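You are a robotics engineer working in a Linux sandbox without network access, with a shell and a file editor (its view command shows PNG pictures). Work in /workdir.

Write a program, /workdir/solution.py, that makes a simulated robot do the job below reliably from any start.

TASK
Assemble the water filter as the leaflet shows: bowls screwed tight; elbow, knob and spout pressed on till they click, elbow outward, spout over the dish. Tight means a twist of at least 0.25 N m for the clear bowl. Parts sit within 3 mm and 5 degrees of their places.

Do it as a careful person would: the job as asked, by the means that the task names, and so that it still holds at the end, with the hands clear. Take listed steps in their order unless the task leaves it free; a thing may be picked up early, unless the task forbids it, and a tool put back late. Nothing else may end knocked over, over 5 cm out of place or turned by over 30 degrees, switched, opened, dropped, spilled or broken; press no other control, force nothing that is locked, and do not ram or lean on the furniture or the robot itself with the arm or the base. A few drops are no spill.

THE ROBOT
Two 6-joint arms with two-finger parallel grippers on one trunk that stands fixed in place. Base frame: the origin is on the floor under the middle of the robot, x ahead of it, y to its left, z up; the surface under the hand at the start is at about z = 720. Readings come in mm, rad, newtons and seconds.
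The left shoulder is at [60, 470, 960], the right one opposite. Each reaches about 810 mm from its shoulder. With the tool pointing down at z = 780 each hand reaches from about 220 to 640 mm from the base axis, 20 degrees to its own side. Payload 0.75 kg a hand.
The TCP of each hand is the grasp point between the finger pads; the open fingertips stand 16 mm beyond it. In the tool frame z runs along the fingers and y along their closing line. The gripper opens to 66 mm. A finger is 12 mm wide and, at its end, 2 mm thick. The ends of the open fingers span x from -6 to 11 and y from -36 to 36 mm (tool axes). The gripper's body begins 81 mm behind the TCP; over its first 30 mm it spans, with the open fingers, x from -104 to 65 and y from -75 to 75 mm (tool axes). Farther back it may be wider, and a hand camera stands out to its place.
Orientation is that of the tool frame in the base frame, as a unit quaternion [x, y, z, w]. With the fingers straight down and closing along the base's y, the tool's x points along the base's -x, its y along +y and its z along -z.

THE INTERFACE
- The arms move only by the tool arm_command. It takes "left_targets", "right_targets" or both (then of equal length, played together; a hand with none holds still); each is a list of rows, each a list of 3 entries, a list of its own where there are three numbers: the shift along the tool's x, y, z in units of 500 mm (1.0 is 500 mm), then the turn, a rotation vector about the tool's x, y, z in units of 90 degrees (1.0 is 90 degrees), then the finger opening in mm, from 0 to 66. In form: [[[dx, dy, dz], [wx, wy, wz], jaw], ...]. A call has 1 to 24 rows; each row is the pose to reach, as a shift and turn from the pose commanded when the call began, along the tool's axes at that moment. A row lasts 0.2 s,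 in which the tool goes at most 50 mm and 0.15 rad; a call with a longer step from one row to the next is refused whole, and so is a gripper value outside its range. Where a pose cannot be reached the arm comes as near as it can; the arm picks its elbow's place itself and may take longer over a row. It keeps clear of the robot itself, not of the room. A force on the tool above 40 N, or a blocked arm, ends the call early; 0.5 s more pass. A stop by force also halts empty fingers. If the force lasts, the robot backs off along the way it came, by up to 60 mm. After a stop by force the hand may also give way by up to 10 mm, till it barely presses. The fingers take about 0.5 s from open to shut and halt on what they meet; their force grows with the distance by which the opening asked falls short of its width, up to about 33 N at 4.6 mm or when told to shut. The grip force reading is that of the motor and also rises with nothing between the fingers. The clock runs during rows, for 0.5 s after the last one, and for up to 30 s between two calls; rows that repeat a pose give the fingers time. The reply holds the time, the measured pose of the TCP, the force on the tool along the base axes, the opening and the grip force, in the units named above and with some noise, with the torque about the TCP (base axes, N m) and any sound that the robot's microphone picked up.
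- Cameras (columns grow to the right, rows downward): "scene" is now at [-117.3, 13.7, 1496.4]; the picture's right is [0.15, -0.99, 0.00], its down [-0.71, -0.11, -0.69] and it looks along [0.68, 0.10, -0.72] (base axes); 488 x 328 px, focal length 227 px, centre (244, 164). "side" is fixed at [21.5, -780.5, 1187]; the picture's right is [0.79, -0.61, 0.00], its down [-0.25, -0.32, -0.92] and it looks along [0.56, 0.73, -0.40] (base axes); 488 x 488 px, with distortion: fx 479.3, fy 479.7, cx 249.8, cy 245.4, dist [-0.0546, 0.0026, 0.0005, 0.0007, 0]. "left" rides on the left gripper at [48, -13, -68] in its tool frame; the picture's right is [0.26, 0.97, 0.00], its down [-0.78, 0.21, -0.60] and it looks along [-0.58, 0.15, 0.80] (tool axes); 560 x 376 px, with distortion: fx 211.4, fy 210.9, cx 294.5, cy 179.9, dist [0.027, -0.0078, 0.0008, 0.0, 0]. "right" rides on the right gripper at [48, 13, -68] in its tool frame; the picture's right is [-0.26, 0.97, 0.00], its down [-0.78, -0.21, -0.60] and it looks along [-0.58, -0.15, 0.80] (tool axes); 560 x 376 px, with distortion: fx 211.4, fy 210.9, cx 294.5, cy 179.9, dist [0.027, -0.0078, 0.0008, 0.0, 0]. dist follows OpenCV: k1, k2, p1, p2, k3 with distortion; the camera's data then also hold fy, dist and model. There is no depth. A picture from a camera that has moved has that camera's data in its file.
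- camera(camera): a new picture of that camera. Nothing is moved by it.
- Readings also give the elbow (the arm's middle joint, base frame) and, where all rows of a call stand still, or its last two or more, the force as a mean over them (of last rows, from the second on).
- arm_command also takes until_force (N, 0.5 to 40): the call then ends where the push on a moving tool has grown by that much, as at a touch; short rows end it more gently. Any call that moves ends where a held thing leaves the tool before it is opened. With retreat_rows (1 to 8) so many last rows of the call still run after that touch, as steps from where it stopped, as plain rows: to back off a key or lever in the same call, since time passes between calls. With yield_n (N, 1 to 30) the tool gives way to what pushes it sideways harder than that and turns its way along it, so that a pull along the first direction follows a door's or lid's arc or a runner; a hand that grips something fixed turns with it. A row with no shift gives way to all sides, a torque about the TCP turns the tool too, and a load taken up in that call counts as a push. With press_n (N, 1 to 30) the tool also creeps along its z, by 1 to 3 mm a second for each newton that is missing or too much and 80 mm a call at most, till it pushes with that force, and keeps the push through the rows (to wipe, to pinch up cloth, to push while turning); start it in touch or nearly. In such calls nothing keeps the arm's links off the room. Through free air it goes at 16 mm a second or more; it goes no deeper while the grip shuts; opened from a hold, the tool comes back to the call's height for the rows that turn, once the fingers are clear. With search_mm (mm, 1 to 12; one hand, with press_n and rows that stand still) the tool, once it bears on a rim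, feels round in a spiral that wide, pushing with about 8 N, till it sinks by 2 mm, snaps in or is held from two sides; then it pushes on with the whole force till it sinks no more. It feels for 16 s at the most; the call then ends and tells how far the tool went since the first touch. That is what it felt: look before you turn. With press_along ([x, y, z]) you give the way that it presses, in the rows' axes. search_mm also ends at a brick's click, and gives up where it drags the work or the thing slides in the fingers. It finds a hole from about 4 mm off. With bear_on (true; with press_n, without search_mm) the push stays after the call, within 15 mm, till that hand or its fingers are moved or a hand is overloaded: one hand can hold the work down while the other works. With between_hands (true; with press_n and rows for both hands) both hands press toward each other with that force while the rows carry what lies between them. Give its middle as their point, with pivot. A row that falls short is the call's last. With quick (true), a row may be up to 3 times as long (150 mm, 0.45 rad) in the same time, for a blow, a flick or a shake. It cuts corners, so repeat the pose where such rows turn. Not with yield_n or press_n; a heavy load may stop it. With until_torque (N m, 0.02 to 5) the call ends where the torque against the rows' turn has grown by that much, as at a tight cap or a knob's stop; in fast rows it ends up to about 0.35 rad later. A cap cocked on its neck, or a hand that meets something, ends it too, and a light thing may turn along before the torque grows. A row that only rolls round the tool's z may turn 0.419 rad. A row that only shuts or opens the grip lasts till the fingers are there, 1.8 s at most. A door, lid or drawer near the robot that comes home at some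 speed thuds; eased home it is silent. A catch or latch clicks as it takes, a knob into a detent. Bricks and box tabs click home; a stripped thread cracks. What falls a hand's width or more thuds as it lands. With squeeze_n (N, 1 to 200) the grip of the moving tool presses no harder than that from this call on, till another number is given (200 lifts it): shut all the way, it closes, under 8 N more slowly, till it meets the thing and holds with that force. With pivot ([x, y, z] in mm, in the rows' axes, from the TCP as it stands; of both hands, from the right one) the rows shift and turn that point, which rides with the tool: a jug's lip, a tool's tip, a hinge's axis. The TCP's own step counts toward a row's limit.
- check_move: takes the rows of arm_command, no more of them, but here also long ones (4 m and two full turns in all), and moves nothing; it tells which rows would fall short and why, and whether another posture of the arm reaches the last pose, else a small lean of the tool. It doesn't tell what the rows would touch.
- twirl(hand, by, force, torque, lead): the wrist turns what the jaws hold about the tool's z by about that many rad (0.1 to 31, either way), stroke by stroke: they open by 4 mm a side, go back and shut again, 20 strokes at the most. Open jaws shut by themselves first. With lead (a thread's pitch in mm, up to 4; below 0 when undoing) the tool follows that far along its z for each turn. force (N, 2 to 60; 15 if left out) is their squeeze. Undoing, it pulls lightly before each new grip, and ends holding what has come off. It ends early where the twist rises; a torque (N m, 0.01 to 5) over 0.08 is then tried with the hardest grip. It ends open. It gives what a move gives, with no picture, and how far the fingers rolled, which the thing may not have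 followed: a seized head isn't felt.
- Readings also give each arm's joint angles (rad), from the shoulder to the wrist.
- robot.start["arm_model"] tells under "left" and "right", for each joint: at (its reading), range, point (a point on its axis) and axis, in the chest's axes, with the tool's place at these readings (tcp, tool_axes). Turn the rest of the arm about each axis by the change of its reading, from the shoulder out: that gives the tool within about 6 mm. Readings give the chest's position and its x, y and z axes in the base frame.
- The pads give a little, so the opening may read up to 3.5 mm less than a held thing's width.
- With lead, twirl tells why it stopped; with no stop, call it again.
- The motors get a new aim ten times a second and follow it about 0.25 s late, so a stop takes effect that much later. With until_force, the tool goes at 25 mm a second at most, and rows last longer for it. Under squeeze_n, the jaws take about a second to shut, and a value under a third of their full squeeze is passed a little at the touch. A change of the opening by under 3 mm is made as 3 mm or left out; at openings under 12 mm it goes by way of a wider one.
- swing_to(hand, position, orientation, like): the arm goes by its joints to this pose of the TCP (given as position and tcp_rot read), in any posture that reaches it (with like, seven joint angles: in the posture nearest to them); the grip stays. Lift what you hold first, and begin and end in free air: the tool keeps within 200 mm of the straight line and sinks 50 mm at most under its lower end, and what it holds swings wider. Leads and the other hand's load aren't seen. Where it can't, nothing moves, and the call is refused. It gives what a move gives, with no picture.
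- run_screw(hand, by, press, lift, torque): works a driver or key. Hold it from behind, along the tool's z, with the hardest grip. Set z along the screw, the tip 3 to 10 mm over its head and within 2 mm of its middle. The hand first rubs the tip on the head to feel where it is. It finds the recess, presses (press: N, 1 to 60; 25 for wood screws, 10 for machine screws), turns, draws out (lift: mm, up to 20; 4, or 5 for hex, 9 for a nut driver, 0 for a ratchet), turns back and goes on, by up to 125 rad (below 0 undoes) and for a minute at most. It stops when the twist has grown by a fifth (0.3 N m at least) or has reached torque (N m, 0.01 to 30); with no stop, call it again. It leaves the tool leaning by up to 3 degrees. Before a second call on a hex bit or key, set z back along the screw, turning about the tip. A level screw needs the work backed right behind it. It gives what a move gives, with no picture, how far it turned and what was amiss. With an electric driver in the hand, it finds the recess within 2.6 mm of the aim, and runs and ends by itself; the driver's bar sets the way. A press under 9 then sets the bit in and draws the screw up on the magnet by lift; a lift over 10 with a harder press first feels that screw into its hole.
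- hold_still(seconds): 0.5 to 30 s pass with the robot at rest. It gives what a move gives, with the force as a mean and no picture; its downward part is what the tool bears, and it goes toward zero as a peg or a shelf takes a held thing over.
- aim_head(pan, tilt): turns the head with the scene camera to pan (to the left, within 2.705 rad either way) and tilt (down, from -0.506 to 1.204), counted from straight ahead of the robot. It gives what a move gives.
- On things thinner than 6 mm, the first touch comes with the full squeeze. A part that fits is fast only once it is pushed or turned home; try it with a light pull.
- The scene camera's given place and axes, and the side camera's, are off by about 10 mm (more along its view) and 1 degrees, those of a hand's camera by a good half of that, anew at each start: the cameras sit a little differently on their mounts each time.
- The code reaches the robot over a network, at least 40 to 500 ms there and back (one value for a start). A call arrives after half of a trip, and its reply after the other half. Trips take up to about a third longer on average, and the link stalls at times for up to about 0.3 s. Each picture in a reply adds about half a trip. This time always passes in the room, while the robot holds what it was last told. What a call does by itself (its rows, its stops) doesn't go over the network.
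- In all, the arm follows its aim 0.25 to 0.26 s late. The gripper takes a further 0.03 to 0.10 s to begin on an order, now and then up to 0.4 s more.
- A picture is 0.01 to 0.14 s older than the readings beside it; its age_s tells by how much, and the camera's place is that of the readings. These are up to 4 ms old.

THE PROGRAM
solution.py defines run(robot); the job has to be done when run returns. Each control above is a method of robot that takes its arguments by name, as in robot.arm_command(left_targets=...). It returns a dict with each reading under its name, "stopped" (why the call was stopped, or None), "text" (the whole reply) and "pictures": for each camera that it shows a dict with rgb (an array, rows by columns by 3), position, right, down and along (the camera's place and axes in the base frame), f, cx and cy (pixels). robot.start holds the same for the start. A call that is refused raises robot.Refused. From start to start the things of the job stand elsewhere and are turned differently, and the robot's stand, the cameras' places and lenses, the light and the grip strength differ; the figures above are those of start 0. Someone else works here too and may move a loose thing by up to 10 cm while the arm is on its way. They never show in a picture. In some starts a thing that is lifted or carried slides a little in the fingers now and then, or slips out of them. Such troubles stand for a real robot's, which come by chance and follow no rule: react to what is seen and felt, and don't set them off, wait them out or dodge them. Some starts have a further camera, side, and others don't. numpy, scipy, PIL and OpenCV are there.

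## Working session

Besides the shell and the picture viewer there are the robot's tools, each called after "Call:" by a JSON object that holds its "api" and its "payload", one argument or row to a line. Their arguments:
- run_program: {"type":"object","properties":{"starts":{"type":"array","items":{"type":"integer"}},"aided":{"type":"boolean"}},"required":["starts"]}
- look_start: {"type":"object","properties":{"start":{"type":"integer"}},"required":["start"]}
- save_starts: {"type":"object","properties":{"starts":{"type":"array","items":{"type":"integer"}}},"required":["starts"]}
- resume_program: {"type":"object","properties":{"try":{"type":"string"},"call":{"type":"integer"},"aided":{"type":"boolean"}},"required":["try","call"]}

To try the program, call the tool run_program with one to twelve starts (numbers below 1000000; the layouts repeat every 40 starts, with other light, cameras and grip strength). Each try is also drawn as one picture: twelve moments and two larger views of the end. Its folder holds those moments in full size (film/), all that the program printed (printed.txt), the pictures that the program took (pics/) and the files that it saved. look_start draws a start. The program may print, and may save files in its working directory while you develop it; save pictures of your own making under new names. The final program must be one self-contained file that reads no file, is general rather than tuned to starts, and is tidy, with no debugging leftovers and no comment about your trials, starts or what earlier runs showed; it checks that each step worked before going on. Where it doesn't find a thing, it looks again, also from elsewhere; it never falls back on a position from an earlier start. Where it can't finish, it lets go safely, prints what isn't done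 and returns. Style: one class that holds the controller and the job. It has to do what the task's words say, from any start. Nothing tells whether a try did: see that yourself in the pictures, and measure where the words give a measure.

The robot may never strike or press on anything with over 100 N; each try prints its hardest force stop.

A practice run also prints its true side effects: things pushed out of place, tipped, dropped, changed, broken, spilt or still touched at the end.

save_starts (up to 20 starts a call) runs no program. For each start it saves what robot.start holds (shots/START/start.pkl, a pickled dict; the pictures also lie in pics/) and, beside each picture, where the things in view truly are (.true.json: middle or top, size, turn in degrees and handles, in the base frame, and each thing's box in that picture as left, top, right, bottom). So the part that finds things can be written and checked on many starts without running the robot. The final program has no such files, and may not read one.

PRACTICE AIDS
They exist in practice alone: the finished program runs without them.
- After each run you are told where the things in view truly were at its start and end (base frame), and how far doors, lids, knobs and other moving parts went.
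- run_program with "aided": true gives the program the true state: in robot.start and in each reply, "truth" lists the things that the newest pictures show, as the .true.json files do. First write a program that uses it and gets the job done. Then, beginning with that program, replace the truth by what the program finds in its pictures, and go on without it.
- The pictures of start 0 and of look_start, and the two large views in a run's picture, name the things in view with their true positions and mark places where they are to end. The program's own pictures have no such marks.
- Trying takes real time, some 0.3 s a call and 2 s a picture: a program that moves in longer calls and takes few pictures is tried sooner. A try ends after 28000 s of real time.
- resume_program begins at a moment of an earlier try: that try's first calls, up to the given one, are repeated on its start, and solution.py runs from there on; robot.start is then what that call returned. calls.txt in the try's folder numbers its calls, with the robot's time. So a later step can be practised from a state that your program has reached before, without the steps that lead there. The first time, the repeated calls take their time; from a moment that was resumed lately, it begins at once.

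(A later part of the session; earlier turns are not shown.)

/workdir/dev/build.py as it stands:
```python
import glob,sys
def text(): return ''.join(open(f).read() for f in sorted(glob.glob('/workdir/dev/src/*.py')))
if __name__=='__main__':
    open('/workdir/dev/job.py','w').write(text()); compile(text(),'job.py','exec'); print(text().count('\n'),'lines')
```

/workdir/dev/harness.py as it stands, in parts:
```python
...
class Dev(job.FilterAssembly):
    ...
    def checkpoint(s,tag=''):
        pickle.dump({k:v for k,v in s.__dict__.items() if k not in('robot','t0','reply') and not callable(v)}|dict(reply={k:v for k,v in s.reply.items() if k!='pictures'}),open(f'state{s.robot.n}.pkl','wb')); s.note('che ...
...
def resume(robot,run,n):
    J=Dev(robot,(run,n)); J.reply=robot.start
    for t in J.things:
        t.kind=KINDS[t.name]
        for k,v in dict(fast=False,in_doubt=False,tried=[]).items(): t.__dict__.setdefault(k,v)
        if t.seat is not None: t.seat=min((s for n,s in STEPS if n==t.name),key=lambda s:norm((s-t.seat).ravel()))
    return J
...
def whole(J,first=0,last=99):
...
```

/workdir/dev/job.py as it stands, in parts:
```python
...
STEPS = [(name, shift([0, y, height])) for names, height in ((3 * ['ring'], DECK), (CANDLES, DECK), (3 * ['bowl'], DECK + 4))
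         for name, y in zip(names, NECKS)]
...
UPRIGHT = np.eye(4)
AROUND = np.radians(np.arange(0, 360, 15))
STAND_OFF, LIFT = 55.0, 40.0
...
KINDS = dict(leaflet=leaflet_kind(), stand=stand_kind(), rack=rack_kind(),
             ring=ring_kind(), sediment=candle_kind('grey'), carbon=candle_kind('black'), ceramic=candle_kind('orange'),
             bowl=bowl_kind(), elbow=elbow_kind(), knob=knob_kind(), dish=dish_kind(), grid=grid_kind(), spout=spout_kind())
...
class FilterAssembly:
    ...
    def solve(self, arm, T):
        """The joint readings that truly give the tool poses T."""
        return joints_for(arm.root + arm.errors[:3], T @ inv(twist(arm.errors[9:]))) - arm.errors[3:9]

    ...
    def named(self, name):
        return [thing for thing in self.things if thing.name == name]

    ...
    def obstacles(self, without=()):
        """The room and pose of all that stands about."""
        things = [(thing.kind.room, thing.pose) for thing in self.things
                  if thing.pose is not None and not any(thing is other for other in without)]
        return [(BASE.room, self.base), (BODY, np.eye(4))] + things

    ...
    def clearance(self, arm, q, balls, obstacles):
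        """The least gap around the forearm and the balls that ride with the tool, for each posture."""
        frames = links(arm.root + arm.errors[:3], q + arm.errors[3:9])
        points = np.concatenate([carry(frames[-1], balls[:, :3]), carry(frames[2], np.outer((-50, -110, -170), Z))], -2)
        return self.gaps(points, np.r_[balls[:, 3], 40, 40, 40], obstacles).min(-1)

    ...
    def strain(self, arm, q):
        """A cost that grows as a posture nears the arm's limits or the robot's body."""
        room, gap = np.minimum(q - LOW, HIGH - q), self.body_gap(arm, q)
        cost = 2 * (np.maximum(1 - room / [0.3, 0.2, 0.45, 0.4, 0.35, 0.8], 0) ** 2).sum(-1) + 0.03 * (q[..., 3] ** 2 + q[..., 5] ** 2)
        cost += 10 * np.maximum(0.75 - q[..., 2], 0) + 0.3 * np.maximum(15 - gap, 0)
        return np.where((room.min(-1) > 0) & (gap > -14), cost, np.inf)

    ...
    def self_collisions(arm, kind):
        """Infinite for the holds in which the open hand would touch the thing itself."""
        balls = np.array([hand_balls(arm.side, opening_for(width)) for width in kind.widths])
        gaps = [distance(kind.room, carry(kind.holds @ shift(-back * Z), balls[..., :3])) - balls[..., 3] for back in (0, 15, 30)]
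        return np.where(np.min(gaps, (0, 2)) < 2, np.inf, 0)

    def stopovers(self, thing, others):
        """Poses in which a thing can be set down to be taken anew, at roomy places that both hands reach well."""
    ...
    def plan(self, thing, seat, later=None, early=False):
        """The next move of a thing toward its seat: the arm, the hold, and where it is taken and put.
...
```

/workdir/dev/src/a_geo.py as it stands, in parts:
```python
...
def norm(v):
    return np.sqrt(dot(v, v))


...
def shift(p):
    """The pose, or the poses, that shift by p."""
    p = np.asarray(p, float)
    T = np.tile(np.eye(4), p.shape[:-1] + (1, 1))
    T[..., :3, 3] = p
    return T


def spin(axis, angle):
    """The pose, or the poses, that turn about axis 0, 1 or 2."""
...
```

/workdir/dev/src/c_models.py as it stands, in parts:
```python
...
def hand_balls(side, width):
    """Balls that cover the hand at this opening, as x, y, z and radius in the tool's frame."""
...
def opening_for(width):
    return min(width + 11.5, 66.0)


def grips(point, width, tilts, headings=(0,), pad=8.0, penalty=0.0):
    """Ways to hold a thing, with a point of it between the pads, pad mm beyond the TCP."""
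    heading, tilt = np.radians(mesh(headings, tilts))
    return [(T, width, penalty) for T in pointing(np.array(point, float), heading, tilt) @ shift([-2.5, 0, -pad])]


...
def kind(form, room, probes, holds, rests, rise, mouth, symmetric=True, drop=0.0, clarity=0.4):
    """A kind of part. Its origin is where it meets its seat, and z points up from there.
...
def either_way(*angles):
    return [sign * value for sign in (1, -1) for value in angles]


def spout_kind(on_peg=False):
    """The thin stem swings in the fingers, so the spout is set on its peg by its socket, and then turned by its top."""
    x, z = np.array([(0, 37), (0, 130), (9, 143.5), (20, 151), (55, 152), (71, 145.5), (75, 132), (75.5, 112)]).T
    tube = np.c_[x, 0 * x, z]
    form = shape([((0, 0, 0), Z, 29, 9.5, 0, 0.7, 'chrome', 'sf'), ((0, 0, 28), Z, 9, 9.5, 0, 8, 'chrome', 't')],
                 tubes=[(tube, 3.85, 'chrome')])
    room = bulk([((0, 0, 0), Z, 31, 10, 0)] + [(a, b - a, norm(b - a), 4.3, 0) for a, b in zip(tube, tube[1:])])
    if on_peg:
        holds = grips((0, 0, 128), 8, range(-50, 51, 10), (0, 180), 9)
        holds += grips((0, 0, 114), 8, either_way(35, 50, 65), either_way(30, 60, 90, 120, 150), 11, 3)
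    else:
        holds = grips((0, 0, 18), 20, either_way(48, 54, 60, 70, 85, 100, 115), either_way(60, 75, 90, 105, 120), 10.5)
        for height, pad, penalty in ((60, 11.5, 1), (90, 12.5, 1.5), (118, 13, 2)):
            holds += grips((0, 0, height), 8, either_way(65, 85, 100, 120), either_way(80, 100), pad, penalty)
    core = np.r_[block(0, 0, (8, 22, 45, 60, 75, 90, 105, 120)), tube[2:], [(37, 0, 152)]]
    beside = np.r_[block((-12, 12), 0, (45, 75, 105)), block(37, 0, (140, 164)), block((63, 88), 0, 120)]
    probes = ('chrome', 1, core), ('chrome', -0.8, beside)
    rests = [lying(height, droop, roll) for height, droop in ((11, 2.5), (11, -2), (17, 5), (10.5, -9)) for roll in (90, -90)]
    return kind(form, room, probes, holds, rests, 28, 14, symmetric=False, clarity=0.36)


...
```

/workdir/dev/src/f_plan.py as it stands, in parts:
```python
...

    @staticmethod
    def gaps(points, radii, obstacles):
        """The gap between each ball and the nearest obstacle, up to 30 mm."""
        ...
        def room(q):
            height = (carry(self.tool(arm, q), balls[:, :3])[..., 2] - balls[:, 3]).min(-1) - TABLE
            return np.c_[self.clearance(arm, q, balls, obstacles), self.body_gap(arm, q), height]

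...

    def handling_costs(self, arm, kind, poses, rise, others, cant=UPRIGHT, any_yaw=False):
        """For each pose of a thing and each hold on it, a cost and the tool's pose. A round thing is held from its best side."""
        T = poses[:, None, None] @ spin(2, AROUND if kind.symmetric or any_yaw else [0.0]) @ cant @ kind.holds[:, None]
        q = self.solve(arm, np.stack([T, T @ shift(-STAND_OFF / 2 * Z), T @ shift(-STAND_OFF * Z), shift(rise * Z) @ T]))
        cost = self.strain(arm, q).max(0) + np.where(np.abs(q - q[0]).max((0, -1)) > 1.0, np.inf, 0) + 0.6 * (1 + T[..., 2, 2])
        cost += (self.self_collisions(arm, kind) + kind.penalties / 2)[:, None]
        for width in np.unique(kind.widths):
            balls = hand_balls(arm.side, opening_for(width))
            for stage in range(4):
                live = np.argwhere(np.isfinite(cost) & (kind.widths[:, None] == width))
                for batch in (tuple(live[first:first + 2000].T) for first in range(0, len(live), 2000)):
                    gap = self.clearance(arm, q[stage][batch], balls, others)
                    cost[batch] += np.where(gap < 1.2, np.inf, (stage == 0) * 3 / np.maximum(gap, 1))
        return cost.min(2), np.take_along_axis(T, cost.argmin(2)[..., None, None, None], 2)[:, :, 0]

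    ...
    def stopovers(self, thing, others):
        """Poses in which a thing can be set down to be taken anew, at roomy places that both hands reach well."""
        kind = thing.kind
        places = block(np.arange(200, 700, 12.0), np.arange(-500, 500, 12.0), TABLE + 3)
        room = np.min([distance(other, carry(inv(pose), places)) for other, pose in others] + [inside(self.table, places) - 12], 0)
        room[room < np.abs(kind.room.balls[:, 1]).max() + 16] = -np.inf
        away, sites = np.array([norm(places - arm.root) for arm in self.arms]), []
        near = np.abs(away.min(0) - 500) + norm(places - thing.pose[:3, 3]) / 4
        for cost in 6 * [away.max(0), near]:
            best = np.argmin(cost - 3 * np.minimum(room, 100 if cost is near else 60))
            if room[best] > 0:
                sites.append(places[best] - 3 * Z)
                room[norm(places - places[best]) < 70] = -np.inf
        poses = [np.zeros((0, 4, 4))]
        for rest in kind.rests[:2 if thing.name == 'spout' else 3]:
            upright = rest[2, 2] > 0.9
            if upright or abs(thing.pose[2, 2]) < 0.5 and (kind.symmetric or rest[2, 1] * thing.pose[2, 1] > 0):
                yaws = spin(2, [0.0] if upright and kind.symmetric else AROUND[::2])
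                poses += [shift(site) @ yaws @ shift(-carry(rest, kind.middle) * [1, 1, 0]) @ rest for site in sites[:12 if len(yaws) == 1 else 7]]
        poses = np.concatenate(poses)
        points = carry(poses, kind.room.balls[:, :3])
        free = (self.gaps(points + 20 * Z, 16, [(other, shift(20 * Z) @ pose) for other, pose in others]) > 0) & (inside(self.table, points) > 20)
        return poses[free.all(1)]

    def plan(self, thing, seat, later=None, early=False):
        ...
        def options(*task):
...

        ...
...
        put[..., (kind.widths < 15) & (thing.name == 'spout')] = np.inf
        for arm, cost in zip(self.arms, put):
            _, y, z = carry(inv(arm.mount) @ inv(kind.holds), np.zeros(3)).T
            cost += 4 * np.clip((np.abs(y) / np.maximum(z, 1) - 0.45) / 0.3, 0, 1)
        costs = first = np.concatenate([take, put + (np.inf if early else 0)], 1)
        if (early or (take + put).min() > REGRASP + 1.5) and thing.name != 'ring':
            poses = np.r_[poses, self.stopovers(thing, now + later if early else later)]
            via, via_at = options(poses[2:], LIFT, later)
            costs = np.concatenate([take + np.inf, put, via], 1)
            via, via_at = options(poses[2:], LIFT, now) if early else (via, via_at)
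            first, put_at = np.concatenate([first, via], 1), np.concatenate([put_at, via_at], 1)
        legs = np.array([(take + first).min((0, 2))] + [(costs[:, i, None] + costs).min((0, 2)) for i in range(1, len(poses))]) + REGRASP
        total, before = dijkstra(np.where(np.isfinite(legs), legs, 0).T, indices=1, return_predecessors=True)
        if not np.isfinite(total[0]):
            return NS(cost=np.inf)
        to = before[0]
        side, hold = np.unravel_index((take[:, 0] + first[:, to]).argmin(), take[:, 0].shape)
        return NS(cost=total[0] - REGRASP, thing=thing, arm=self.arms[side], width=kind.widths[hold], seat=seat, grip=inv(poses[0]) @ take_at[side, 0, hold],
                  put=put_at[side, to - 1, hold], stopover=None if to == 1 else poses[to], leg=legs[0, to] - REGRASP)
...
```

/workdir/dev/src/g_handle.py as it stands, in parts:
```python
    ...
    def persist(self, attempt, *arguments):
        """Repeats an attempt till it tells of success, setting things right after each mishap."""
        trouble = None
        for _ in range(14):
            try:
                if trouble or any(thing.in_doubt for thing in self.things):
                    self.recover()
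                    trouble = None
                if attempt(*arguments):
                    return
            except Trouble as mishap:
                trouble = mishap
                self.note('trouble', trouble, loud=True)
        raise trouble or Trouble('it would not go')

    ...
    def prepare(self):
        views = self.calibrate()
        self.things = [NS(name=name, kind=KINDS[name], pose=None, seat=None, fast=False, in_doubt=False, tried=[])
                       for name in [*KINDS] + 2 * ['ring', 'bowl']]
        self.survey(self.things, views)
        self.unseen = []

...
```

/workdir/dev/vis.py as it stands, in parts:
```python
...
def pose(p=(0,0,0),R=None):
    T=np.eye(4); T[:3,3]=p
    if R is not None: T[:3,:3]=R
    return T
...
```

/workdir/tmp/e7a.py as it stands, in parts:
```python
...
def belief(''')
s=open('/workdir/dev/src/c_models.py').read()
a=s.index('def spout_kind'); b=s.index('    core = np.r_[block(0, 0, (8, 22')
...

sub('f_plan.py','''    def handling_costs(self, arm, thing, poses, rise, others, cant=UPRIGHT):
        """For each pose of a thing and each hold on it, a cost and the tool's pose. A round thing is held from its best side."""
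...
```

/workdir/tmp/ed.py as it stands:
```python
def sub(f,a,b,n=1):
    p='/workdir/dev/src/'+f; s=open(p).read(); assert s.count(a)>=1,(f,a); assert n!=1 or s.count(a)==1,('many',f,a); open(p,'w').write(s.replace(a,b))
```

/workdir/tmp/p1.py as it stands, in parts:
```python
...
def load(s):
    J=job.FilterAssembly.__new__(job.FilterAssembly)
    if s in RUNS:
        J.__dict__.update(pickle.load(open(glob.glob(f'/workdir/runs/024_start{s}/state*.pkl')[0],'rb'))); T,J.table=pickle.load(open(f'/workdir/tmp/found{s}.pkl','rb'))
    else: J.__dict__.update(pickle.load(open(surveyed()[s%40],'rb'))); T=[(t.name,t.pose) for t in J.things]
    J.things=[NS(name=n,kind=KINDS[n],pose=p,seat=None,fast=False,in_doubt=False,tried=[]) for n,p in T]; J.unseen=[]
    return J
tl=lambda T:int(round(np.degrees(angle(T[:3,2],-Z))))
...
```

View /workdir/tmp/s.png

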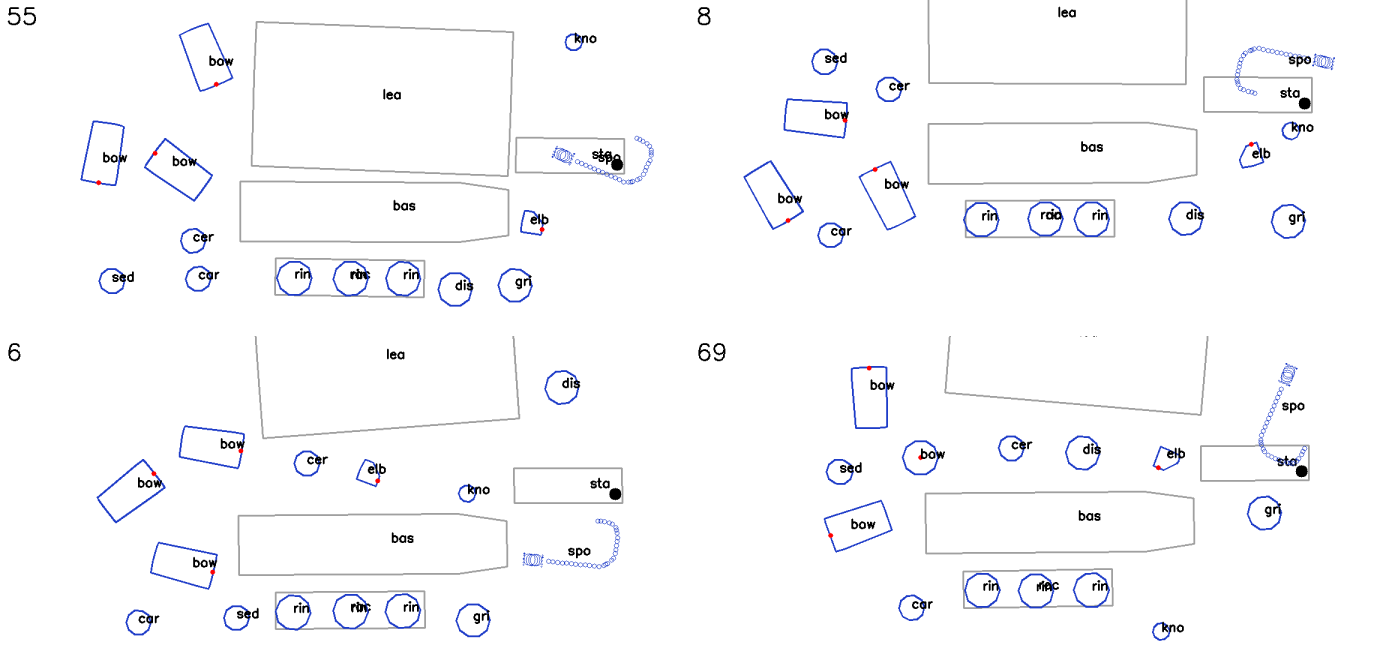

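```bash
cd /workdir && cat > tmp/p3.py <<'E'
import sys; sys.path.insert(0,'/workdir/tmp')
from p1 import *
J=load(int(sys.argv[1])); t=J.named(sys.argv[2])[0]; K=t.kind
print(t.pose.round(2))
for arm in J.arms:
    T=t.pose@K.holds; q=J.solve(arm,np.stack([T,T@shift(-STAND_OFF*Z),shift(LIFT*Z)@T])); st=J.strain(arm,q).max(0); sc=J.self_collisions(arm,K)
    for i in np.argsort(st+sc)[:14]:
        if not np.isfinite(st[i]+sc[i]): break
        B=hand_balls(arm.side,opening_for(K.widths[i])); g={n:round(float(J.clearance(arm,q[:,i],B,[o]).min()),1) for n,o in [('base',(BASE.room,J.base))]+[(o.name,(o.kind.room,o.pose)) for o in J.things if o is not t]}
        tb=round(float(J.clearance(arm,q[:,i],B,[]).min()),1)
        print(arm.name,i,K.widths[i],'tilt',tl(T[i]),'strain',st[i].round(1),'table',tb,{k:v for k,v in g.items() if v<min(tb,5)})
E
python3 tmp/p3.py 6 elbow
```

```text
[[  0.94  -0.04   0.35 538.  ]
 [ -0.35   0.01   0.94 -54.49]
 [ -0.04  -1.    -0.01 727.82]
 [  0.     0.     0.     1.  ]]
left 297 34 tilt 43 strain 2.0 table -0.3 {'base': -23.1}
left 296 34 tilt 43 strain 2.1 table -0.7 {'base': -20.3}
left 139 34 tilt 43 strain 2.2 table -1.7 {'base': -24.5}
left 138 34 tilt 43 strain 2.3 table -2.2 {'base': -19.6}
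right 204 36 tilt 30 strain 0.7 table 0.0 {}
right 273 36 tilt 30 strain 0.8 table 0.1 {}
right 46 36 tilt 30 strain 0.8 table -1.7 {}
right 115 36 tilt 30 strain 0.9 table -1.7 {}
right 256 36 tilt 30 strain 1.7 table 0.9 {}
right 98 36 tilt 30 strain 1.9 table -0.8 {}
right 221 36 tilt 30 strain 1.9 table 0.9 {}
right 63 36 tilt 30 strain 2.1 table -0.8 {}
```

```bash
cd /workdir && cat > tmp/p4.py <<'E'
import sys; sys.path.insert(0,'/workdir/tmp')
from p1 import *
J=load(int(sys.argv[1])); t=J.named(sys.argv[2])[0]; K=t.kind
turn=max(i for i,(n,_) in enumerate(STEPS) if n==t.name)
gone=[t]+[o for n,_ in STEPS[:turn] for o in J.named(n)]
later=J.obstacles(gone)+[(KINDS[n].room,J.base@s) for n,s in STEPS[:turn]]
import job
D=job.dijkstra
def dj(g,**k):
    r=D(g,**k); g=g.T; print('n',len(g),'from start',np.sort(g[0][g[0]>0])[:4].round(1),(g[0]>0).sum(),'to goal',np.sort(g[:,1][g[:,1]>0])[:4].round(1),'finite totals',np.isfinite(r[0]).sum(),np.sort(r[0])[:60:6].round(1)); return r
job.dijkstra=dj
print(J.plan(t,STEPS[turn][1]).cost); print(J.plan(t,STEPS[turn][1],later).cost); print(J.plan(t,STEPS[turn][1],later,True).cost)
print(len(J.stopovers(t,J.obstacles([t])+later)),np.unique(J.stopovers(t,J.obstacles([t])+later)[:,:2,3].round(-1),axis=0)[:30].tolist())
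E
python3 tmp/p4.py 6 elbow
```

```text
n 128 from start [8.2 8.2 8.3 8.6] 7 to goal [3. 3. 3. 3.] finite totals 124 [ 0.   3.   3.   3.1  3.1  3.2  3.2  9.2  9.8 10. ]
37.67845407401519
n 170 from start [] 0 to goal [3.  3.1 3.1 3.1] finite totals 126 [0.  3.1 3.1 3.1 3.1 3.2 3.3 3.3 4.7 7.6]
inf
n 128 from start [8.2 8.2 8.3 8.6] 7 to goal [3. 3. 3. 3.] finite totals 92 [ 0.   3.   3.1  3.1  3.2  3.3  4.1  9.7 10.  10. ]
inf
126 [[280.0, -170.0], [280.0, -160.0], [440.0, 490.0], [440.0, 500.0], [450.0, 480.0], [450.0, 510.0], [460.0, 480.0], [460.0, 490.0], [460.0, 500.0], [460.0, 520.0], [470.0, 230.0], [470.0, 240.0], [470.0, 250.0], [470.0, 260.0], [470.0, 470.0], [470.0, 490.0], [470.0, 500.0], [470.0, 520.0], [480.0, 220.0], [480.0, 240.0], [480.0, 250.0], [480.0, 270.0], [480.0, 480.0], [480.0, 490.0], [480.0, 510.0], [490.0, 220.0], [490.0, 240.0], [490.0, 250.0], [490.0, 260.0], [490.0, 500.0]]
```

```bash
cd /workdir && cat > tmp/e7b.py <<'E'
from ed import sub
sub('c_models.py','''        for height, pad, penalty in ((60, 11.5, 1), (90, 12.5, 1.5), (118, 13, 2)):
            holds += grips((0, 0, height), 8, either_way(65, 85, 100, 120), either_way(80, 100), pad, penalty)
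''','''        for piece, pad, penalty in ((shift(48 * Z), 11.5, 1), (shift(80 * Z), 12.5, 1.5), (shift(115 * Z), 13, 2),
                                    (shift([37, 0, 151.5]) @ spin(1, np.pi / 2), 13.5, 2.5), (shift([75, 0, 122]), 13.5, 3)):
            holds += [(piece @ T, *rest) for T, *rest in grips((0, 0, 0), 8, either_way(55, 72, 90, 108, 125), either_way(78, 90, 102), pad, penalty)]
''')
sub('f_plan.py','''        near = np.abs(away.min(0) - 500) + norm(places - thing.pose[:3, 3]) / 4
        for cost in 6 * [away.max(0), near]:
            best = np.argmin(cost - 3 * np.minimum(room, 100 if cost is near else 60))
            if room[best] > 0:
                sites.append(places[best] - 3 * Z)
                room[norm(places - places[best]) < 70] = -np.inf
''','''        own = np.abs(away[norm(thing.pose[:3, 3] - [arm.root for arm in self.arms]).argmin()] - 450)
        for cost in 4 * [away.max(0) - 3 * np.minimum(room, 60), own - 4 * np.minimum(room, 100), away.max(0) - 4 * np.minimum(room, 100)]:
            best = np.argmin(np.where(room > 0, cost, np.inf))
            if room[best] > 0:
                sites.append(places[best] - 3 * Z)
                room[norm(places - places[best]) < 70] = -np.inf
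''')
sub('f_plan.py',"sites[:12 if len(yaws) == 1 else 7]","sites[:12 if len(yaws) == 1 else 9]")
E
cd tmp && python3 e7b.py && cd .. && python3 dev/build.py && time python3 tmp/p1.py 55 69 6 8 49 50 5 61
```

```text
1709 lines
55 [427. -49.] elb:R7.6(44,45)L0.8(20,20) spo:R6.4(24,20)R2.8(38,54) Tr0.7(-90>0,0) 27s
69 [469. -41.] rin:R3.6(41,41) [l11,21] elb:R3.7(6,6)R6.5(47,45)L0.8(30,30) spo:R3.3(17,20)R2.2(38,54) Tr0.4(-45>0,0) 19s
6 [432. -46.] EARLY elb:R5.6(30,28) elb:R7.1(47,45)L0.9(20,20) spo:R2.3(43,48) Tr0.4(-45>0,0) 14s
8 [525. -46.] EARLY elb:R3.2(2,3) [l8,14] [r8,35] elb:R3.9(47,45)L6.4(45,45) spo:NONE 14s
49 [472. -52.] EARLY bow:R3.4(32,13) [r8,21] elb:R4.0(16,13)R7.6(47,45)L2.4(45,45) spo:R1.8(25,54) Tr0.7(-90>0,0) 18s
50 [435. -46.] EARLY bow:R1.8(28,31) elb:R3.7(3,3)R7.8(32,60)L2.2(45,45) spo:R1.5(48,48) Tr1.5(165>0,10) 18s
5 [ 474. -101.] EARLY elb:R4.8(15,13) cer:L0.7(40,40)R0.8(40,40) [l8,14] bow:L0.7(17,8)L0.8(42,50)R1.0(40,40) elb:R4.3(47,45)R0.9(30,30)L0.6(10,10) spo:R3.3(39,54) Tr0.4(-45>0,0) 40s
61 [474.  52.] [l11,21] elb:R5.6(29,28)L4.4(32,60)L0.7(10,10) spo:R2.3(42,48) Tr0.5(-60>0,20) 17s
real	1m32.145s
user	2m29.099s
sys	0m16.441s
```

```bash
cd /workdir && python3 tmp/p3.py 8 spout;  python3 tmp/p4.py 8 spout | cut -c1-400
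```

```text
[[  -0.96    0.2     0.2   673.81]
 [   0.21    0.03    0.98 -496.12]
 [   0.19    0.98   -0.08  734.72]
 [   0.      0.      0.      1.  ]]
right 325 8 tilt 25 strain 0.0 table 4.7 {}
right 335 8 tilt 24 strain 0.0 table 5.1 {}
right 13 20 tilt 27 strain 0.1 table 1.0 {}
right 433 8 tilt 14 strain 0.1 table 16.1 {'stand': -4.9}
right 131 20 tilt 20 strain 0.1 table 1.7 {'stand': -16.6}
right 389 8 tilt 31 strain 0.1 table 14.5 {'stand': -12.5}
right 12 20 tilt 20 strain 0.1 table 2.2 {'stand': -9.3}
right 130 20 tilt 21 strain 0.1 table 1.3 {'stand': -18.6}
right 388 8 tilt 14 strain 0.1 table 15.9 {'stand': -11.6}
right 434 8 tilt 31 strain 0.1 table 15.0 {'stand': -21.3}
right 132 20 tilt 27 strain 0.1 table 0.8 {}
right 11 20 tilt 21 strain 0.2 table 1.9 {'stand': -22.0}
right 360 8 tilt 24 strain 0.5 table 4.8 {}
right 345 8 tilt 28 strain 0.7 table 2.7 {'leaflet': -4.3}
n 7 from start [6.4] 1 to goal [3.7 4.6 4.7 4.7] finite totals 6 [ 0. inf]
inf
n 66 from start [6.4] 1 to goal [3.7 4.6 4.7 4.7] finite totals 31 [0.  4.8 5.  5.5 5.6 9.5 inf inf inf inf]
inf
n 7 from start [6.4] 1 to goal [3.7 4.6 4.8 4.8] finite totals 6 [ 0. inf]
inf
5 [[420.0, -480.0], [460.0, -570.0], [470.0, -430.0], [510.0, -430.0], [560.0, -490.0]]
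```

```bash
cd /workdir && cat > tmp/e7c.py <<'E'
from ed import sub
sub('f_plan.py'," for site in sites[:12 if len(yaws) == 1 else 9]]"," for site in sites]")
sub('f_plan.py',"        return poses[free.all(1)]","        return poses[free.all(1)][:130]")
sub('f_plan.py','''            via, via_at = options(poses[2:], LIFT, later)
            costs = np.concatenate([take + np.inf, put, via], 1)
            via, via_at = options(poses[2:], LIFT, now) if early else (via, via_at)
''','''            costs = np.concatenate([take + np.inf, put, options(poses[2:], LIFT, later)[0]], 1)
            via, via_at = options(shift(3 * Z) @ poses[2:], LIFT, now if early else later)
''')
E
cd tmp && python3 e7c.py && cd .. && python3 dev/build.py && time python3 tmp/p1.py 55 8 5 50; sed -n '/def plan(/,/def plan_turn/p' dev/src/f_plan.py
```

```text
1708 lines
55 [427. -49.] elb:R6.7(44,45)L0.8(20,20) spo:R4.9(24,20)R2.8(38,54) Tr0.7(-90>0,0) 46s
8 [525. -46.] [l8,14] [r8,35] elb:NONE spo:R5.1(24,35)R2.4(38,54) Tr0.7(-90>0,20) 17s
5 [ 474. -101.] EARLY elb:R4.5(30,28) cer:L0.7(40,40)R0.8(40,40) [l8,14] bow:L0.6(17,8)L0.8(42,50)R1.0(40,40) elb:R6.6(47,45)L0.8(30,30) spo:R3.3(39,54) Tr0.4(-45>0,0) 68s
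50 [435. -46.] EARLY bow:R1.7(28,31) elb:NONE spo:R1.5(48,48) Tr1.5(165>0,10) 22s
    def plan(self, thing, seat, later=None, early=False):
        """The next move of a thing toward its seat: the arm, the hold, and where it is taken and put.

        later holds the obstacles as they will be at the thing's turn. An early move is made before they are there.
        Where there is no better way, the fingertips may graze what the thing lies on.
        """
        kind, now = thing.kind, self.obstacles([thing])
        later, balls = later or now, kind.room.balls

        def options(*task):
            return [np.stack(part) for part in zip(*(self.handling_costs(arm, kind, *task) for arm in self.arms))]

        sunk = max(TABLE - (carry(thing.pose, balls[:, :3])[:, 2] - balls[:, 3]).min(), 0)
        for graze in (0, 2, 4):
            poses = np.array([shift((sunk + graze) * Z) @ thing.pose, shift(kind.drop * Z) @ self.base @ seat])
            take, take_at = options(poses[:1], self.lift_for(thing), now if early else later)
            take += graze
            if take.min() < 6:
                break
        for arm, tool in thing.tried:
            take[int(arm.side < 0)] += 3 * (norm(untwist(inv(tool) @ take_at[int(arm.side < 0), 0]) / [150, 150, 150, 1, 1, 1]) < 0.3)
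        put, put_at = options(poses[1:], kind.rise - kind.drop, later, spin(0, HOOK * (thing.name == 'ring')), thing.name == 'spout')
        put[..., (kind.widths < 15) & (thing.name == 'spout')] = np.inf
        for arm, cost in zip(self.arms, put):
            _, y, z = carry(inv(arm.mount) @ inv(kind.holds), np.zeros(3)).T
            cost += 4 * np.clip((np.abs(y) / np.maximum(z, 1) - 0.45) / 0.3, 0, 1)
        costs = first = np.concatenate([take, put + (np.inf if early else 0)], 1)
        if (early or (take + put).min() > REGRASP + 1.5) and thing.name != 'ring':
            poses = np.r_[poses, self.stopovers(thing, now + later if early else later)]
            costs = np.concatenate([take + np.inf, put, options(poses[2:], LIFT, later)[0]], 1)
            via, via_at = options(shift(3 * Z) @ poses[2:], LIFT, now if early else later)
            first, put_at = np.concatenate([first, via], 1), np.concatenate([put_at, via_at], 1)
        legs = np.array([(take + first).min((0, 2))] + [(costs[:, i, None] + costs).min((0, 2)) for i in range(1, len(poses))]) + REGRASP
        total, before = dijkstra(np.where(np.isfinite(legs), legs, 0).T, indices=1, return_predecessors=True)
        if not np.isfinite(total[0]):
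            return NS(cost=np.inf)
        to = before[0]
        side, hold = np.unravel_index((take[:, 0] + first[:, to]).argmin(), take[:, 0].shape)
        return NS(cost=total[0] - REGRASP, thing=thing, arm=self.arms[side], width=kind.widths[hold], seat=seat, grip=inv(poses[0]) @ take_at[side, 0, hold],
                  put=put_at[side, to - 1, hold], stopover=None if to == 1 else poses[to], leg=legs[0, to] - REGRASP)

    def plan_turn(self, thing):
real	1m25.245s
user	2m13.110s
sys	0m16.973s
```

```bash
cd /workdir && cat > tmp/e7d.py <<'E'
from ed import sub
sub('f_plan.py',"        return poses[free.all(1)][:130]","        return poses[free.all(1)]")
sub('f_plan.py'," for site in sites]"," for site in sites[:9 if len(yaws) > 1 and thing.name != 'spout' else None]]")
s=open('/workdir/dev/src/f_plan.py').read()
a=s.index('    def handling_costs'); b=s.index('    @staticmethod\n    def self_collisions')
s=s[:a]+'''    def pose_costs(self, arm, T, width, rise, others):
        """What it costs to bring the open hand to each pose along its fingers, and to raise it from there."""
        q = self.solve(arm, np.stack([T, T @ shift(-STAND_OFF / 2 * Z), T @ shift(-STAND_OFF * Z), shift(rise * Z) @ T]))
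        cost = self.strain(arm, q).max(0) + np.where(np.abs(q - q[0]).max((0, -1)) > 1.0, np.inf, 0) + 0.6 * (1 + T[:, 2, 2])
        for stage in range(4):
            live = np.isfinite(cost)
            gap = self.clearance(arm, q[stage, live], hand_balls(arm.side, opening_for(width)), others)
            cost[live] += np.where(gap < 1.2, np.inf, (stage == 0) * 3 / np.maximum(gap, 1))
        return cost

    def handling_costs(self, arm, kind, poses, rise, others, cant=UPRIGHT, any_yaw=False):
        """For each pose of a thing and each hold on it, a cost and the tool's pose. A round thing is held from its best side."""
        T = poses[:, None, None] @ spin(2, AROUND if kind.symmetric or any_yaw else [0.0]) @ cant @ kind.holds[:, None]
        cost = np.where(T[..., 2, 2] < 0.2, (self.self_collisions(arm, kind) + kind.penalties / 2)[:, None], np.inf)
        for width in np.unique(kind.widths):
            live = np.argwhere(np.isfinite(cost) & (kind.widths[:, None] == width))
            for batch in (tuple(live[first:first + 3000].T) for first in range(0, len(live), 3000)):
                cost[batch] += self.pose_costs(arm, T[batch], width, rise, others)
        return cost.min(2), np.take_along_axis(T, cost.argmin(2)[..., None, None, None], 2)[:, :, 0]

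'''+s[b:]
open('/workdir/dev/src/f_plan.py','w').write(s)
E
cd tmp && python3 e7d.py && cd .. && python3 dev/build.py && time python3 tmp/p1.py 8 50; cat > solution.py <<'E'
import sys; sys.path.insert(0,'/workdir/dev')
from harness import *
@guarded
def run(robot):
    J=resume(robot,'031_start41',766); whole(J,13)
E
```

```text
1713 lines
8 [525. -46.] EARLY elb:R2.7(2,3) [l8,14] [r8,35] elb:R3.8(47,45)L6.4(45,45) spo:R5.1(24,35)R2.4(38,54) Tr0.7(-90>0,20) 17s
50 [435. -46.] EARLY bow:R1.7(28,31) elb:R3.2(5,5)R7.4(32,60)L2.2(45,45) spo:R1.5(48,48) Tr1.5(165>0,10) 19s
real	0m19.686s
user	0m36.437s
sys	0m0.565s
```

```bash
cd /workdir && cat > solution.py <<'E'
import sys; sys.path.insert(0,'/workdir/dev')
from harness import *
@guarded
def run(robot):
    J=Dev(robot); J.prepare(); J.checkpoint('surveyed')
    for k in (8,10,11,12): n,s=STEPS[k]; J.things.append(NS(name=n,kind=KINDS[n],pose=J.base@s,seat=s,fast=True,in_doubt=False,tried=[]))
    whole(J,13)
E
sed -i 's/for _ in range(14):/for _ in range(8):/' dev/src/g_handle.py && python3 dev/build.py
```

```text
1713 lines
```

Call:
{"api": "run_program", "payload": {
  "starts": [131,132,133,134,136,137],
  "aided": true
}}

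```text
start 131: the program ran to its end; ended at 509 s after 255 calls; force stops 0; side effects: none; picture: runs/032_start131/film.png
truly, at the start (base frame, mm): red seal ring middle [361.0, 35.0, 734.0], turned -90.0 degrees; sediment candle middle [407.0, 380.0, 767.0], turned -99.0 degrees; red seal ring middle [364.0, -59.0, 734.0], turned -92.0 degrees; carbon candle middle [391.0, 293.0, 767.0], turned 98.0 degrees; red seal ring middle [364.0, -147.0, 734.0], turned -90.0 degrees; ceramic candle middle [309.0, 144.0, 767.0], turned 161.0 degrees; drip dish middle [380.0, -330.0, 732.0], turned 176.0 degrees; drip grid middle [463.0, -385.0, 727.0], turned -159.0 degrees; clear bowl middle [457.0, 195.0, 748.0], turned 149.0 degrees; clear bowl middle [569.0, 376.0, 748.0], turned -9.0 degrees; clear bowl middle [621.0, 122.0, 748.0], turned 79.0 degrees; blue inlet elbow middle [630.0, -159.0, 729.0], turned -172.0 degrees; green knob middle [597.0, -283.0, 730.0], turned -65.0 degrees; chrome spout middle [572.0, -485.0, 733.0], turned -171.0 degrees; filter base middle [475.0, -98.0, 746.0], turned -90.0 degrees
truly, at the end (base frame, mm): red seal ring middle [361.0, 35.0, 734.0], turned -90.0 degrees; sediment candle middle [407.0, 380.0, 767.0], turned -99.0 degrees; red seal ring middle [364.0, -59.0, 734.0], turned -92.0 degrees; carbon candle middle [391.0, 293.0, 767.0], turned 98.0 degrees; red seal ring middle [364.0, -147.0, 734.0], turned -90.0 degrees; ceramic candle middle [309.0, 144.0, 767.0], turned 161.0 degrees; drip dish middle [380.0, -330.0, 732.0], turned 176.0 degrees; drip grid middle [463.0, -385.0, 727.0], turned -159.0 degrees; clear bowl middle [457.0, 195.0, 748.0], turned 149.0 degrees; clear bowl middle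 [569.0, 376.0, 748.0], turned -9.0 degrees; clear bowl middle [621.0, 122.0, 748.0], turned 79.0 degrees; blue inlet elbow middle [630.0, -159.0, 729.0], turned -172.0 degrees; green knob middle [597.0, -283.0, 730.0], turned -65.0 degrees; chrome spout middle [487.0, -246.0, 827.0], turned -91.0 degrees
#165 trouble the spout does not go into its seat
The spout is fast, but does not look quite in its place.
calls 255 real 467s cpu 30s sim 508.7 mem 293

start 132: the program ran to its end; ended at 284 s after 153 calls; force stops 0; side effects: none; picture: runs/032_start132/film.png
truly, at the start (base frame, mm): red seal ring middle [314.0, 77.0, 734.0], turned -90.0 degrees; sediment candle middle [712.0, 183.0, 767.0], turned 48.0 degrees; red seal ring middle [316.0, -12.0, 734.0], turned -87.0 degrees; carbon candle middle [295.0, 240.0, 767.0], turned -64.0 degrees; red seal ring middle [314.0, -97.0, 734.0], turned -90.0 degrees; ceramic candle middle [273.0, 389.0, 767.0], turned -40.0 degrees; drip dish middle [626.0, -417.0, 732.0], turned 41.0 degrees; drip grid middle [316.0, -265.0, 727.0], turned -118.0 degrees; clear bowl middle [416.0, 263.0, 748.0], turned 90.0 degrees; clear bowl middle [472.0, 399.0, 748.0], turned -40.0 degrees; clear bowl middle [517.0, 267.0, 748.0], turned -166.0 degrees; blue inlet elbow middle [402.0, -372.0, 729.0], turned -49.0 degrees; green knob middle [536.0, 13.0, 730.0], turned -168.0 degrees; chrome spout middle [502.0, -356.0, 730.0], turned -140.0 degrees; filter base middle [425.0, -48.0, 746.0], turned -90.0 degrees; leaflet middle [715.0, -89.0, 853.0], turned -94.0 degrees
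truly, at the end (base frame, mm): red seal ring middle [314.0, 77.0, 734.0], turned -90.0 degrees; sediment candle middle [712.0, 183.0, 767.0], turned 48.0 degrees; red seal ring middle [316.0, -12.0, 734.0], turned -87.0 degrees; carbon candle middle [295.0, 240.0, 767.0], turned -64.0 degrees; red seal ring middle [314.0, -97.0, 734.0], turned -90.0 degrees; ceramic candle middle [273.0, 389.0, 767.0], turned -40.0 degrees; drip dish middle [626.0, -417.0, 732.0], turned 41.0 degrees; drip grid middle [316.0, -265.0, 727.0], turned -118.0 degrees; clear bowl middle [416.0, 263.0, 748.0], turned 90.0 degrees; clear bowl middle [472.0, 399.0, 748.0], turned -40.0 degrees; clear bowl middle [517.0, 267.0, 748.0], turned -166.0 degrees; blue inlet elbow middle [402.0, -372.0, 729.0], turned -49.0 degrees; green knob middle [536.0, 13.0, 730.0], turned -168.0 degrees; chrome spout middle [439.0, -196.0, 827.0], turned -90.0 degrees
calls 153 real 293s cpu 25s sim 283.9 mem 293

start 133: the program ran to its end; ended at 264 s after 155 calls; force stops 0; side effects: none; picture: runs/032_start133/film.png
truly, at the start (base frame, mm): red seal ring middle [311.0, 122.0, 734.0], turned -87.0 degrees; sediment candle middle [506.0, 316.0, 767.0], turned 17.0 degrees; red seal ring middle [314.0, 40.0, 734.0], turned -90.0 degrees; carbon candle middle [332.0, 357.0, 767.0], turned -40.0 degrees; red seal ring middle [316.0, -36.0, 734.0], turned -92.0 degrees; ceramic candle middle [586.0, 304.0, 767.0], turned 84.0 degrees; drip dish middle [339.0, -411.0, 732.0], turned 97.0 degrees; drip grid middle [298.0, -246.0, 727.0], turned 164.0 degrees; clear bowl middle [317.0, 218.0, 748.0], turned -122.0 degrees; clear bowl middle [436.0, 454.0, 748.0], turned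 -47.0 degrees; clear bowl middle [533.0, 46.0, 748.0], turned -106.0 degrees; blue inlet elbow middle [480.0, -327.0, 729.0], turned -135.0 degrees; green knob middle [278.0, -167.0, 730.0], turned 160.0 degrees; chrome spout middle [653.0, -401.0, 730.0], turned -31.0 degrees; filter base middle [425.0, 2.0, 746.0], turned -90.0 degrees; leaflet middle [693.0, 10.0, 853.0], turned -89.0 degrees
truly, at the end (base frame, mm): red seal ring middle [311.0, 122.0, 734.0], turned -87.0 degrees; sediment candle middle [506.0, 316.0, 767.0], turned 17.0 degrees; red seal ring middle [314.0, 40.0, 734.0], turned -90.0 degrees; carbon candle middle [332.0, 357.0, 767.0], turned -40.0 degrees; red seal ring middle [316.0, -36.0, 734.0], turned -92.0 degrees; ceramic candle middle [586.0, 304.0, 767.0], turned 84.0 degrees; drip dish middle [339.0, -411.0, 732.0], turned 97.0 degrees; drip grid middle [298.0, -246.0, 727.0], turned 164.0 degrees; clear bowl middle [317.0, 218.0, 748.0], turned -122.0 degrees; clear bowl middle [436.0, 454.0, 748.0], turned -47.0 degrees; clear bowl middle [533.0, 46.0, 748.0], turned -106.0 degrees; blue inlet elbow middle [480.0, -327.0, 729.0], turned -135.0 degrees; green knob middle [278.0, -167.0, 730.0], turned 160.0 degrees; chrome spout middle [437.0, -145.0, 827.0], turned -93.0 degrees
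calls 155 real 284s cpu 24s sim 264.2 mem 294

start 134: the program ran to its end; ended at 221 s after 150 calls; force stops 0; side effects: none; picture: runs/032_start134/film.png
truly, at the start (base frame, mm): red seal ring middle [314.0, 127.0, 734.0], turned -90.0 degrees; sediment candle middle [677.0, 259.0, 767.0], turned 35.0 degrees; red seal ring middle [314.0, 40.0, 734.0], turned -90.0 degrees; carbon candle middle [402.0, 321.0, 767.0], turned -92.0 degrees; red seal ring middle [314.0, -47.0, 734.0], turned -90.0 degrees; ceramic candle middle [567.0, 395.0, 767.0], turned 2.0 degrees; drip dish middle [567.0, -448.0, 732.0], turned 151.0 degrees; drip grid middle [309.0, -235.0, 727.0], turned -93.0 degrees; clear bowl middle [350.0, 424.0, 748.0], turned 37.0 degrees; clear bowl middle [300.0, 230.0, 748.0], turned 132.0 degrees; clear bowl middle [542.0, 182.0, 748.0], turned 76.0 degrees; blue inlet elbow middle [274.0, -314.0, 729.0], turned 177.0 degrees; green knob middle [289.0, -133.0, 730.0], turned -147.0 degrees; chrome spout middle [338.0, -372.0, 730.0], turned 85.0 degrees; filter base middle [425.0, 2.0, 746.0], turned -90.0 degrees; leaflet middle [701.0, -35.0, 853.0], turned -90.0 degrees
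truly, at the end (base frame, mm): red seal ring middle [314.0, 127.0, 734.0], turned -90.0 degrees; sediment candle middle [677.0, 259.0, 767.0], turned 35.0 degrees; red seal ring middle [314.0, 40.0, 734.0], turned -90.0 degrees; carbon candle middle [402.0, 321.0, 767.0], turned -92.0 degrees; red seal ring middle [314.0, -47.0, 734.0], turned -90.0 degrees; ceramic candle middle [567.0, 395.0, 767.0], turned 2.0 degrees; drip dish middle [567.0, -448.0, 732.0], turned 151.0 degrees; drip grid middle [309.0, -235.0, 727.0], turned -93.0 degrees; clear bowl middle [350.0, 424.0, 748.0], turned 37.0 degrees; clear bowl middle [300.0, 230.0, 748.0], turned 132.0 degrees; clear bowl middle [542.0, 182.0, 748.0], turned 76.0 degrees; blue inlet elbow middle [274.0, -314.0, 729.0], turned 177.0 degrees; green knob middle [289.0, -133.0, 730.0], turned -147.0 degrees; chrome spout middle [438.0, -146.0, 827.0], turned -91.0 degrees
calls 150 real 251s cpu 25s sim 220.8 mem 294

start 136: the program ran to its end; ended at 282 s after 174 calls; force stops 0; side effects: none; picture: runs/032_start136/film.png
truly, at the start (base frame, mm): red seal ring middle [313.0, 165.0, 734.0], turned -86.0 degrees; sediment candle middle [371.0, 345.0, 767.0], turned 82.0 degrees; red seal ring middle [314.0, 90.0, 734.0], turned -90.0 degrees; carbon candle middle [338.0, 423.0, 767.0], turned -39.0 degrees; red seal ring middle [316.0, 1.0, 734.0], turned -92.0 degrees; ceramic candle middle [628.0, 373.0, 767.0], turned 56.0 degrees; drip dish middle [443.0, -340.0, 732.0], turned 6.0 degrees; drip grid middle [358.0, -239.0, 727.0], turned -93.0 degrees; clear bowl middle [519.0, 350.0, 748.0], turned 146.0 degrees; clear bowl middle [317.0, 266.0, 748.0], turned 125.0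 degrees; clear bowl middle [461.0, 547.0, 748.0], turned -130.0 degrees; blue inlet elbow middle [269.0, -311.0, 729.0], turned 53.0 degrees; green knob middle [333.0, -164.0, 730.0], turned -155.0 degrees; chrome spout middle [587.0, -295.0, 733.0], turned -112.0 degrees; filter base middle [425.0, 52.0, 746.0], turned -90.0 degrees
truly, at the end (base frame, mm): red seal ring middle [313.0, 165.0, 734.0], turned -86.0 degrees; sediment candle middle [371.0, 345.0, 767.0], turned 82.0 degrees; red seal ring middle [314.0, 90.0, 734.0], turned -90.0 degrees; carbon candle middle [338.0, 423.0, 767.0], turned -39.0 degrees; red seal ring middle [316.0, 1.0, 734.0], turned -92.0 degrees; ceramic candle middle [628.0, 373.0, 767.0], turned 56.0 degrees; drip dish middle [443.0, -340.0, 732.0], turned 6.0 degrees; drip grid middle [358.0, -239.0, 727.0], turned -93.0 degrees; clear bowl middle [519.0, 350.0, 748.0], turned 146.0 degrees; clear bowl middle [317.0, 266.0, 748.0], turned 125.0 degrees; clear bowl middle [461.0, 547.0, 748.0], turned -130.0 degrees; blue inlet elbow middle [269.0, -311.0, 729.0], turned 53.0 degrees; green knob middle [333.0, -164.0, 730.0], turned -155.0 degrees; chrome spout middle [437.0, -97.0, 827.0], turned -91.0 degrees
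#119 trouble the base is not where it was
The spout is fast, but does not look quite in its place.
calls 174 real 282s cpu 24s sim 282.3 mem 293

start 137: the program ran to its end; ended at 352 s after 203 calls; force stops 0; side effects: none; picture: runs/032_start137/film.png
truly, at the start (base frame, mm): red seal ring middle [314.0, 127.0, 734.0], turned -90.0 degrees; sediment candle middle [548.0, 239.0, 767.0], turned -178.0 degrees; red seal ring middle [315.0, 43.0, 734.0], turned -89.0 degrees; carbon candle middle [530.0, 402.0, 767.0], turned -149.0 degrees; red seal ring middle [314.0, -47.0, 734.0], turned -90.0 degrees; ceramic candle middle [316.0, 236.0, 767.0], turned 74.0 degrees; drip dish middle [312.0, -271.0, 732.0], turned -149.0 degrees; drip grid middle [460.0, -320.0, 727.0], turned -173.0 degrees; clear bowl middle [441.0, 362.0, 748.0], turned -103.0 degrees; clear bowl middle [544.0, 116.0, 748.0], turned -73.0 degrees; clear bowl middle [323.0, 396.0, 748.0], turned -123.0 degrees; blue inlet elbow middle [568.0, -23.0, 729.0], turned -6.0 degrees; green knob middle [335.0, -175.0, 730.0], turned -26.0 degrees; chrome spout middle [664.0, -415.0, 730.0], turned 0.0 degrees; filter base middle [425.0, 2.0, 746.0], turned -90.0 degrees; leaflet middle [722.0, 66.0, 853.0], turned -90.0 degrees
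truly, at the end (base frame, mm): red seal ring middle [314.0, 127.0, 734.0], turned -90.0 degrees; sediment candle middle [548.0, 239.0, 767.0], turned -178.0 degrees; red seal ring middle [315.0, 43.0, 734.0], turned -89.0 degrees; carbon candle middle [530.0, 402.0, 767.0], turned -149.0 degrees; red seal ring middle [314.0, -47.0, 734.0], turned -90.0 degrees; ceramic candle middle [316.0, 236.0, 767.0], turned 74.0 degrees; drip dish middle [312.0, -271.0, 732.0], turned -149.0 degrees; drip grid middle [460.0, -320.0, 727.0], turned -173.0 degrees; clear bowl middle [441.0, 362.0, 748.0], turned -103.0 degrees; clear bowl middle [544.0, 116.0, 748.0], turned -73.0 degrees; clear bowl middle [323.0, 396.0, 748.0], turned -123.0 degrees; blue inlet elbow middle [568.0, -23.0, 729.0], turned -6.0 degrees; green knob middle [335.0, -175.0, 730.0], turned -26.0 degrees; chrome spout middle [439.0, -146.0, 827.0], turned -91.0 degrees
#106 trouble the base is not where it was
The spout is fast, but does not look quite in its place.
calls 203 real 350s cpu 28s sim 352.1 mem 293
```

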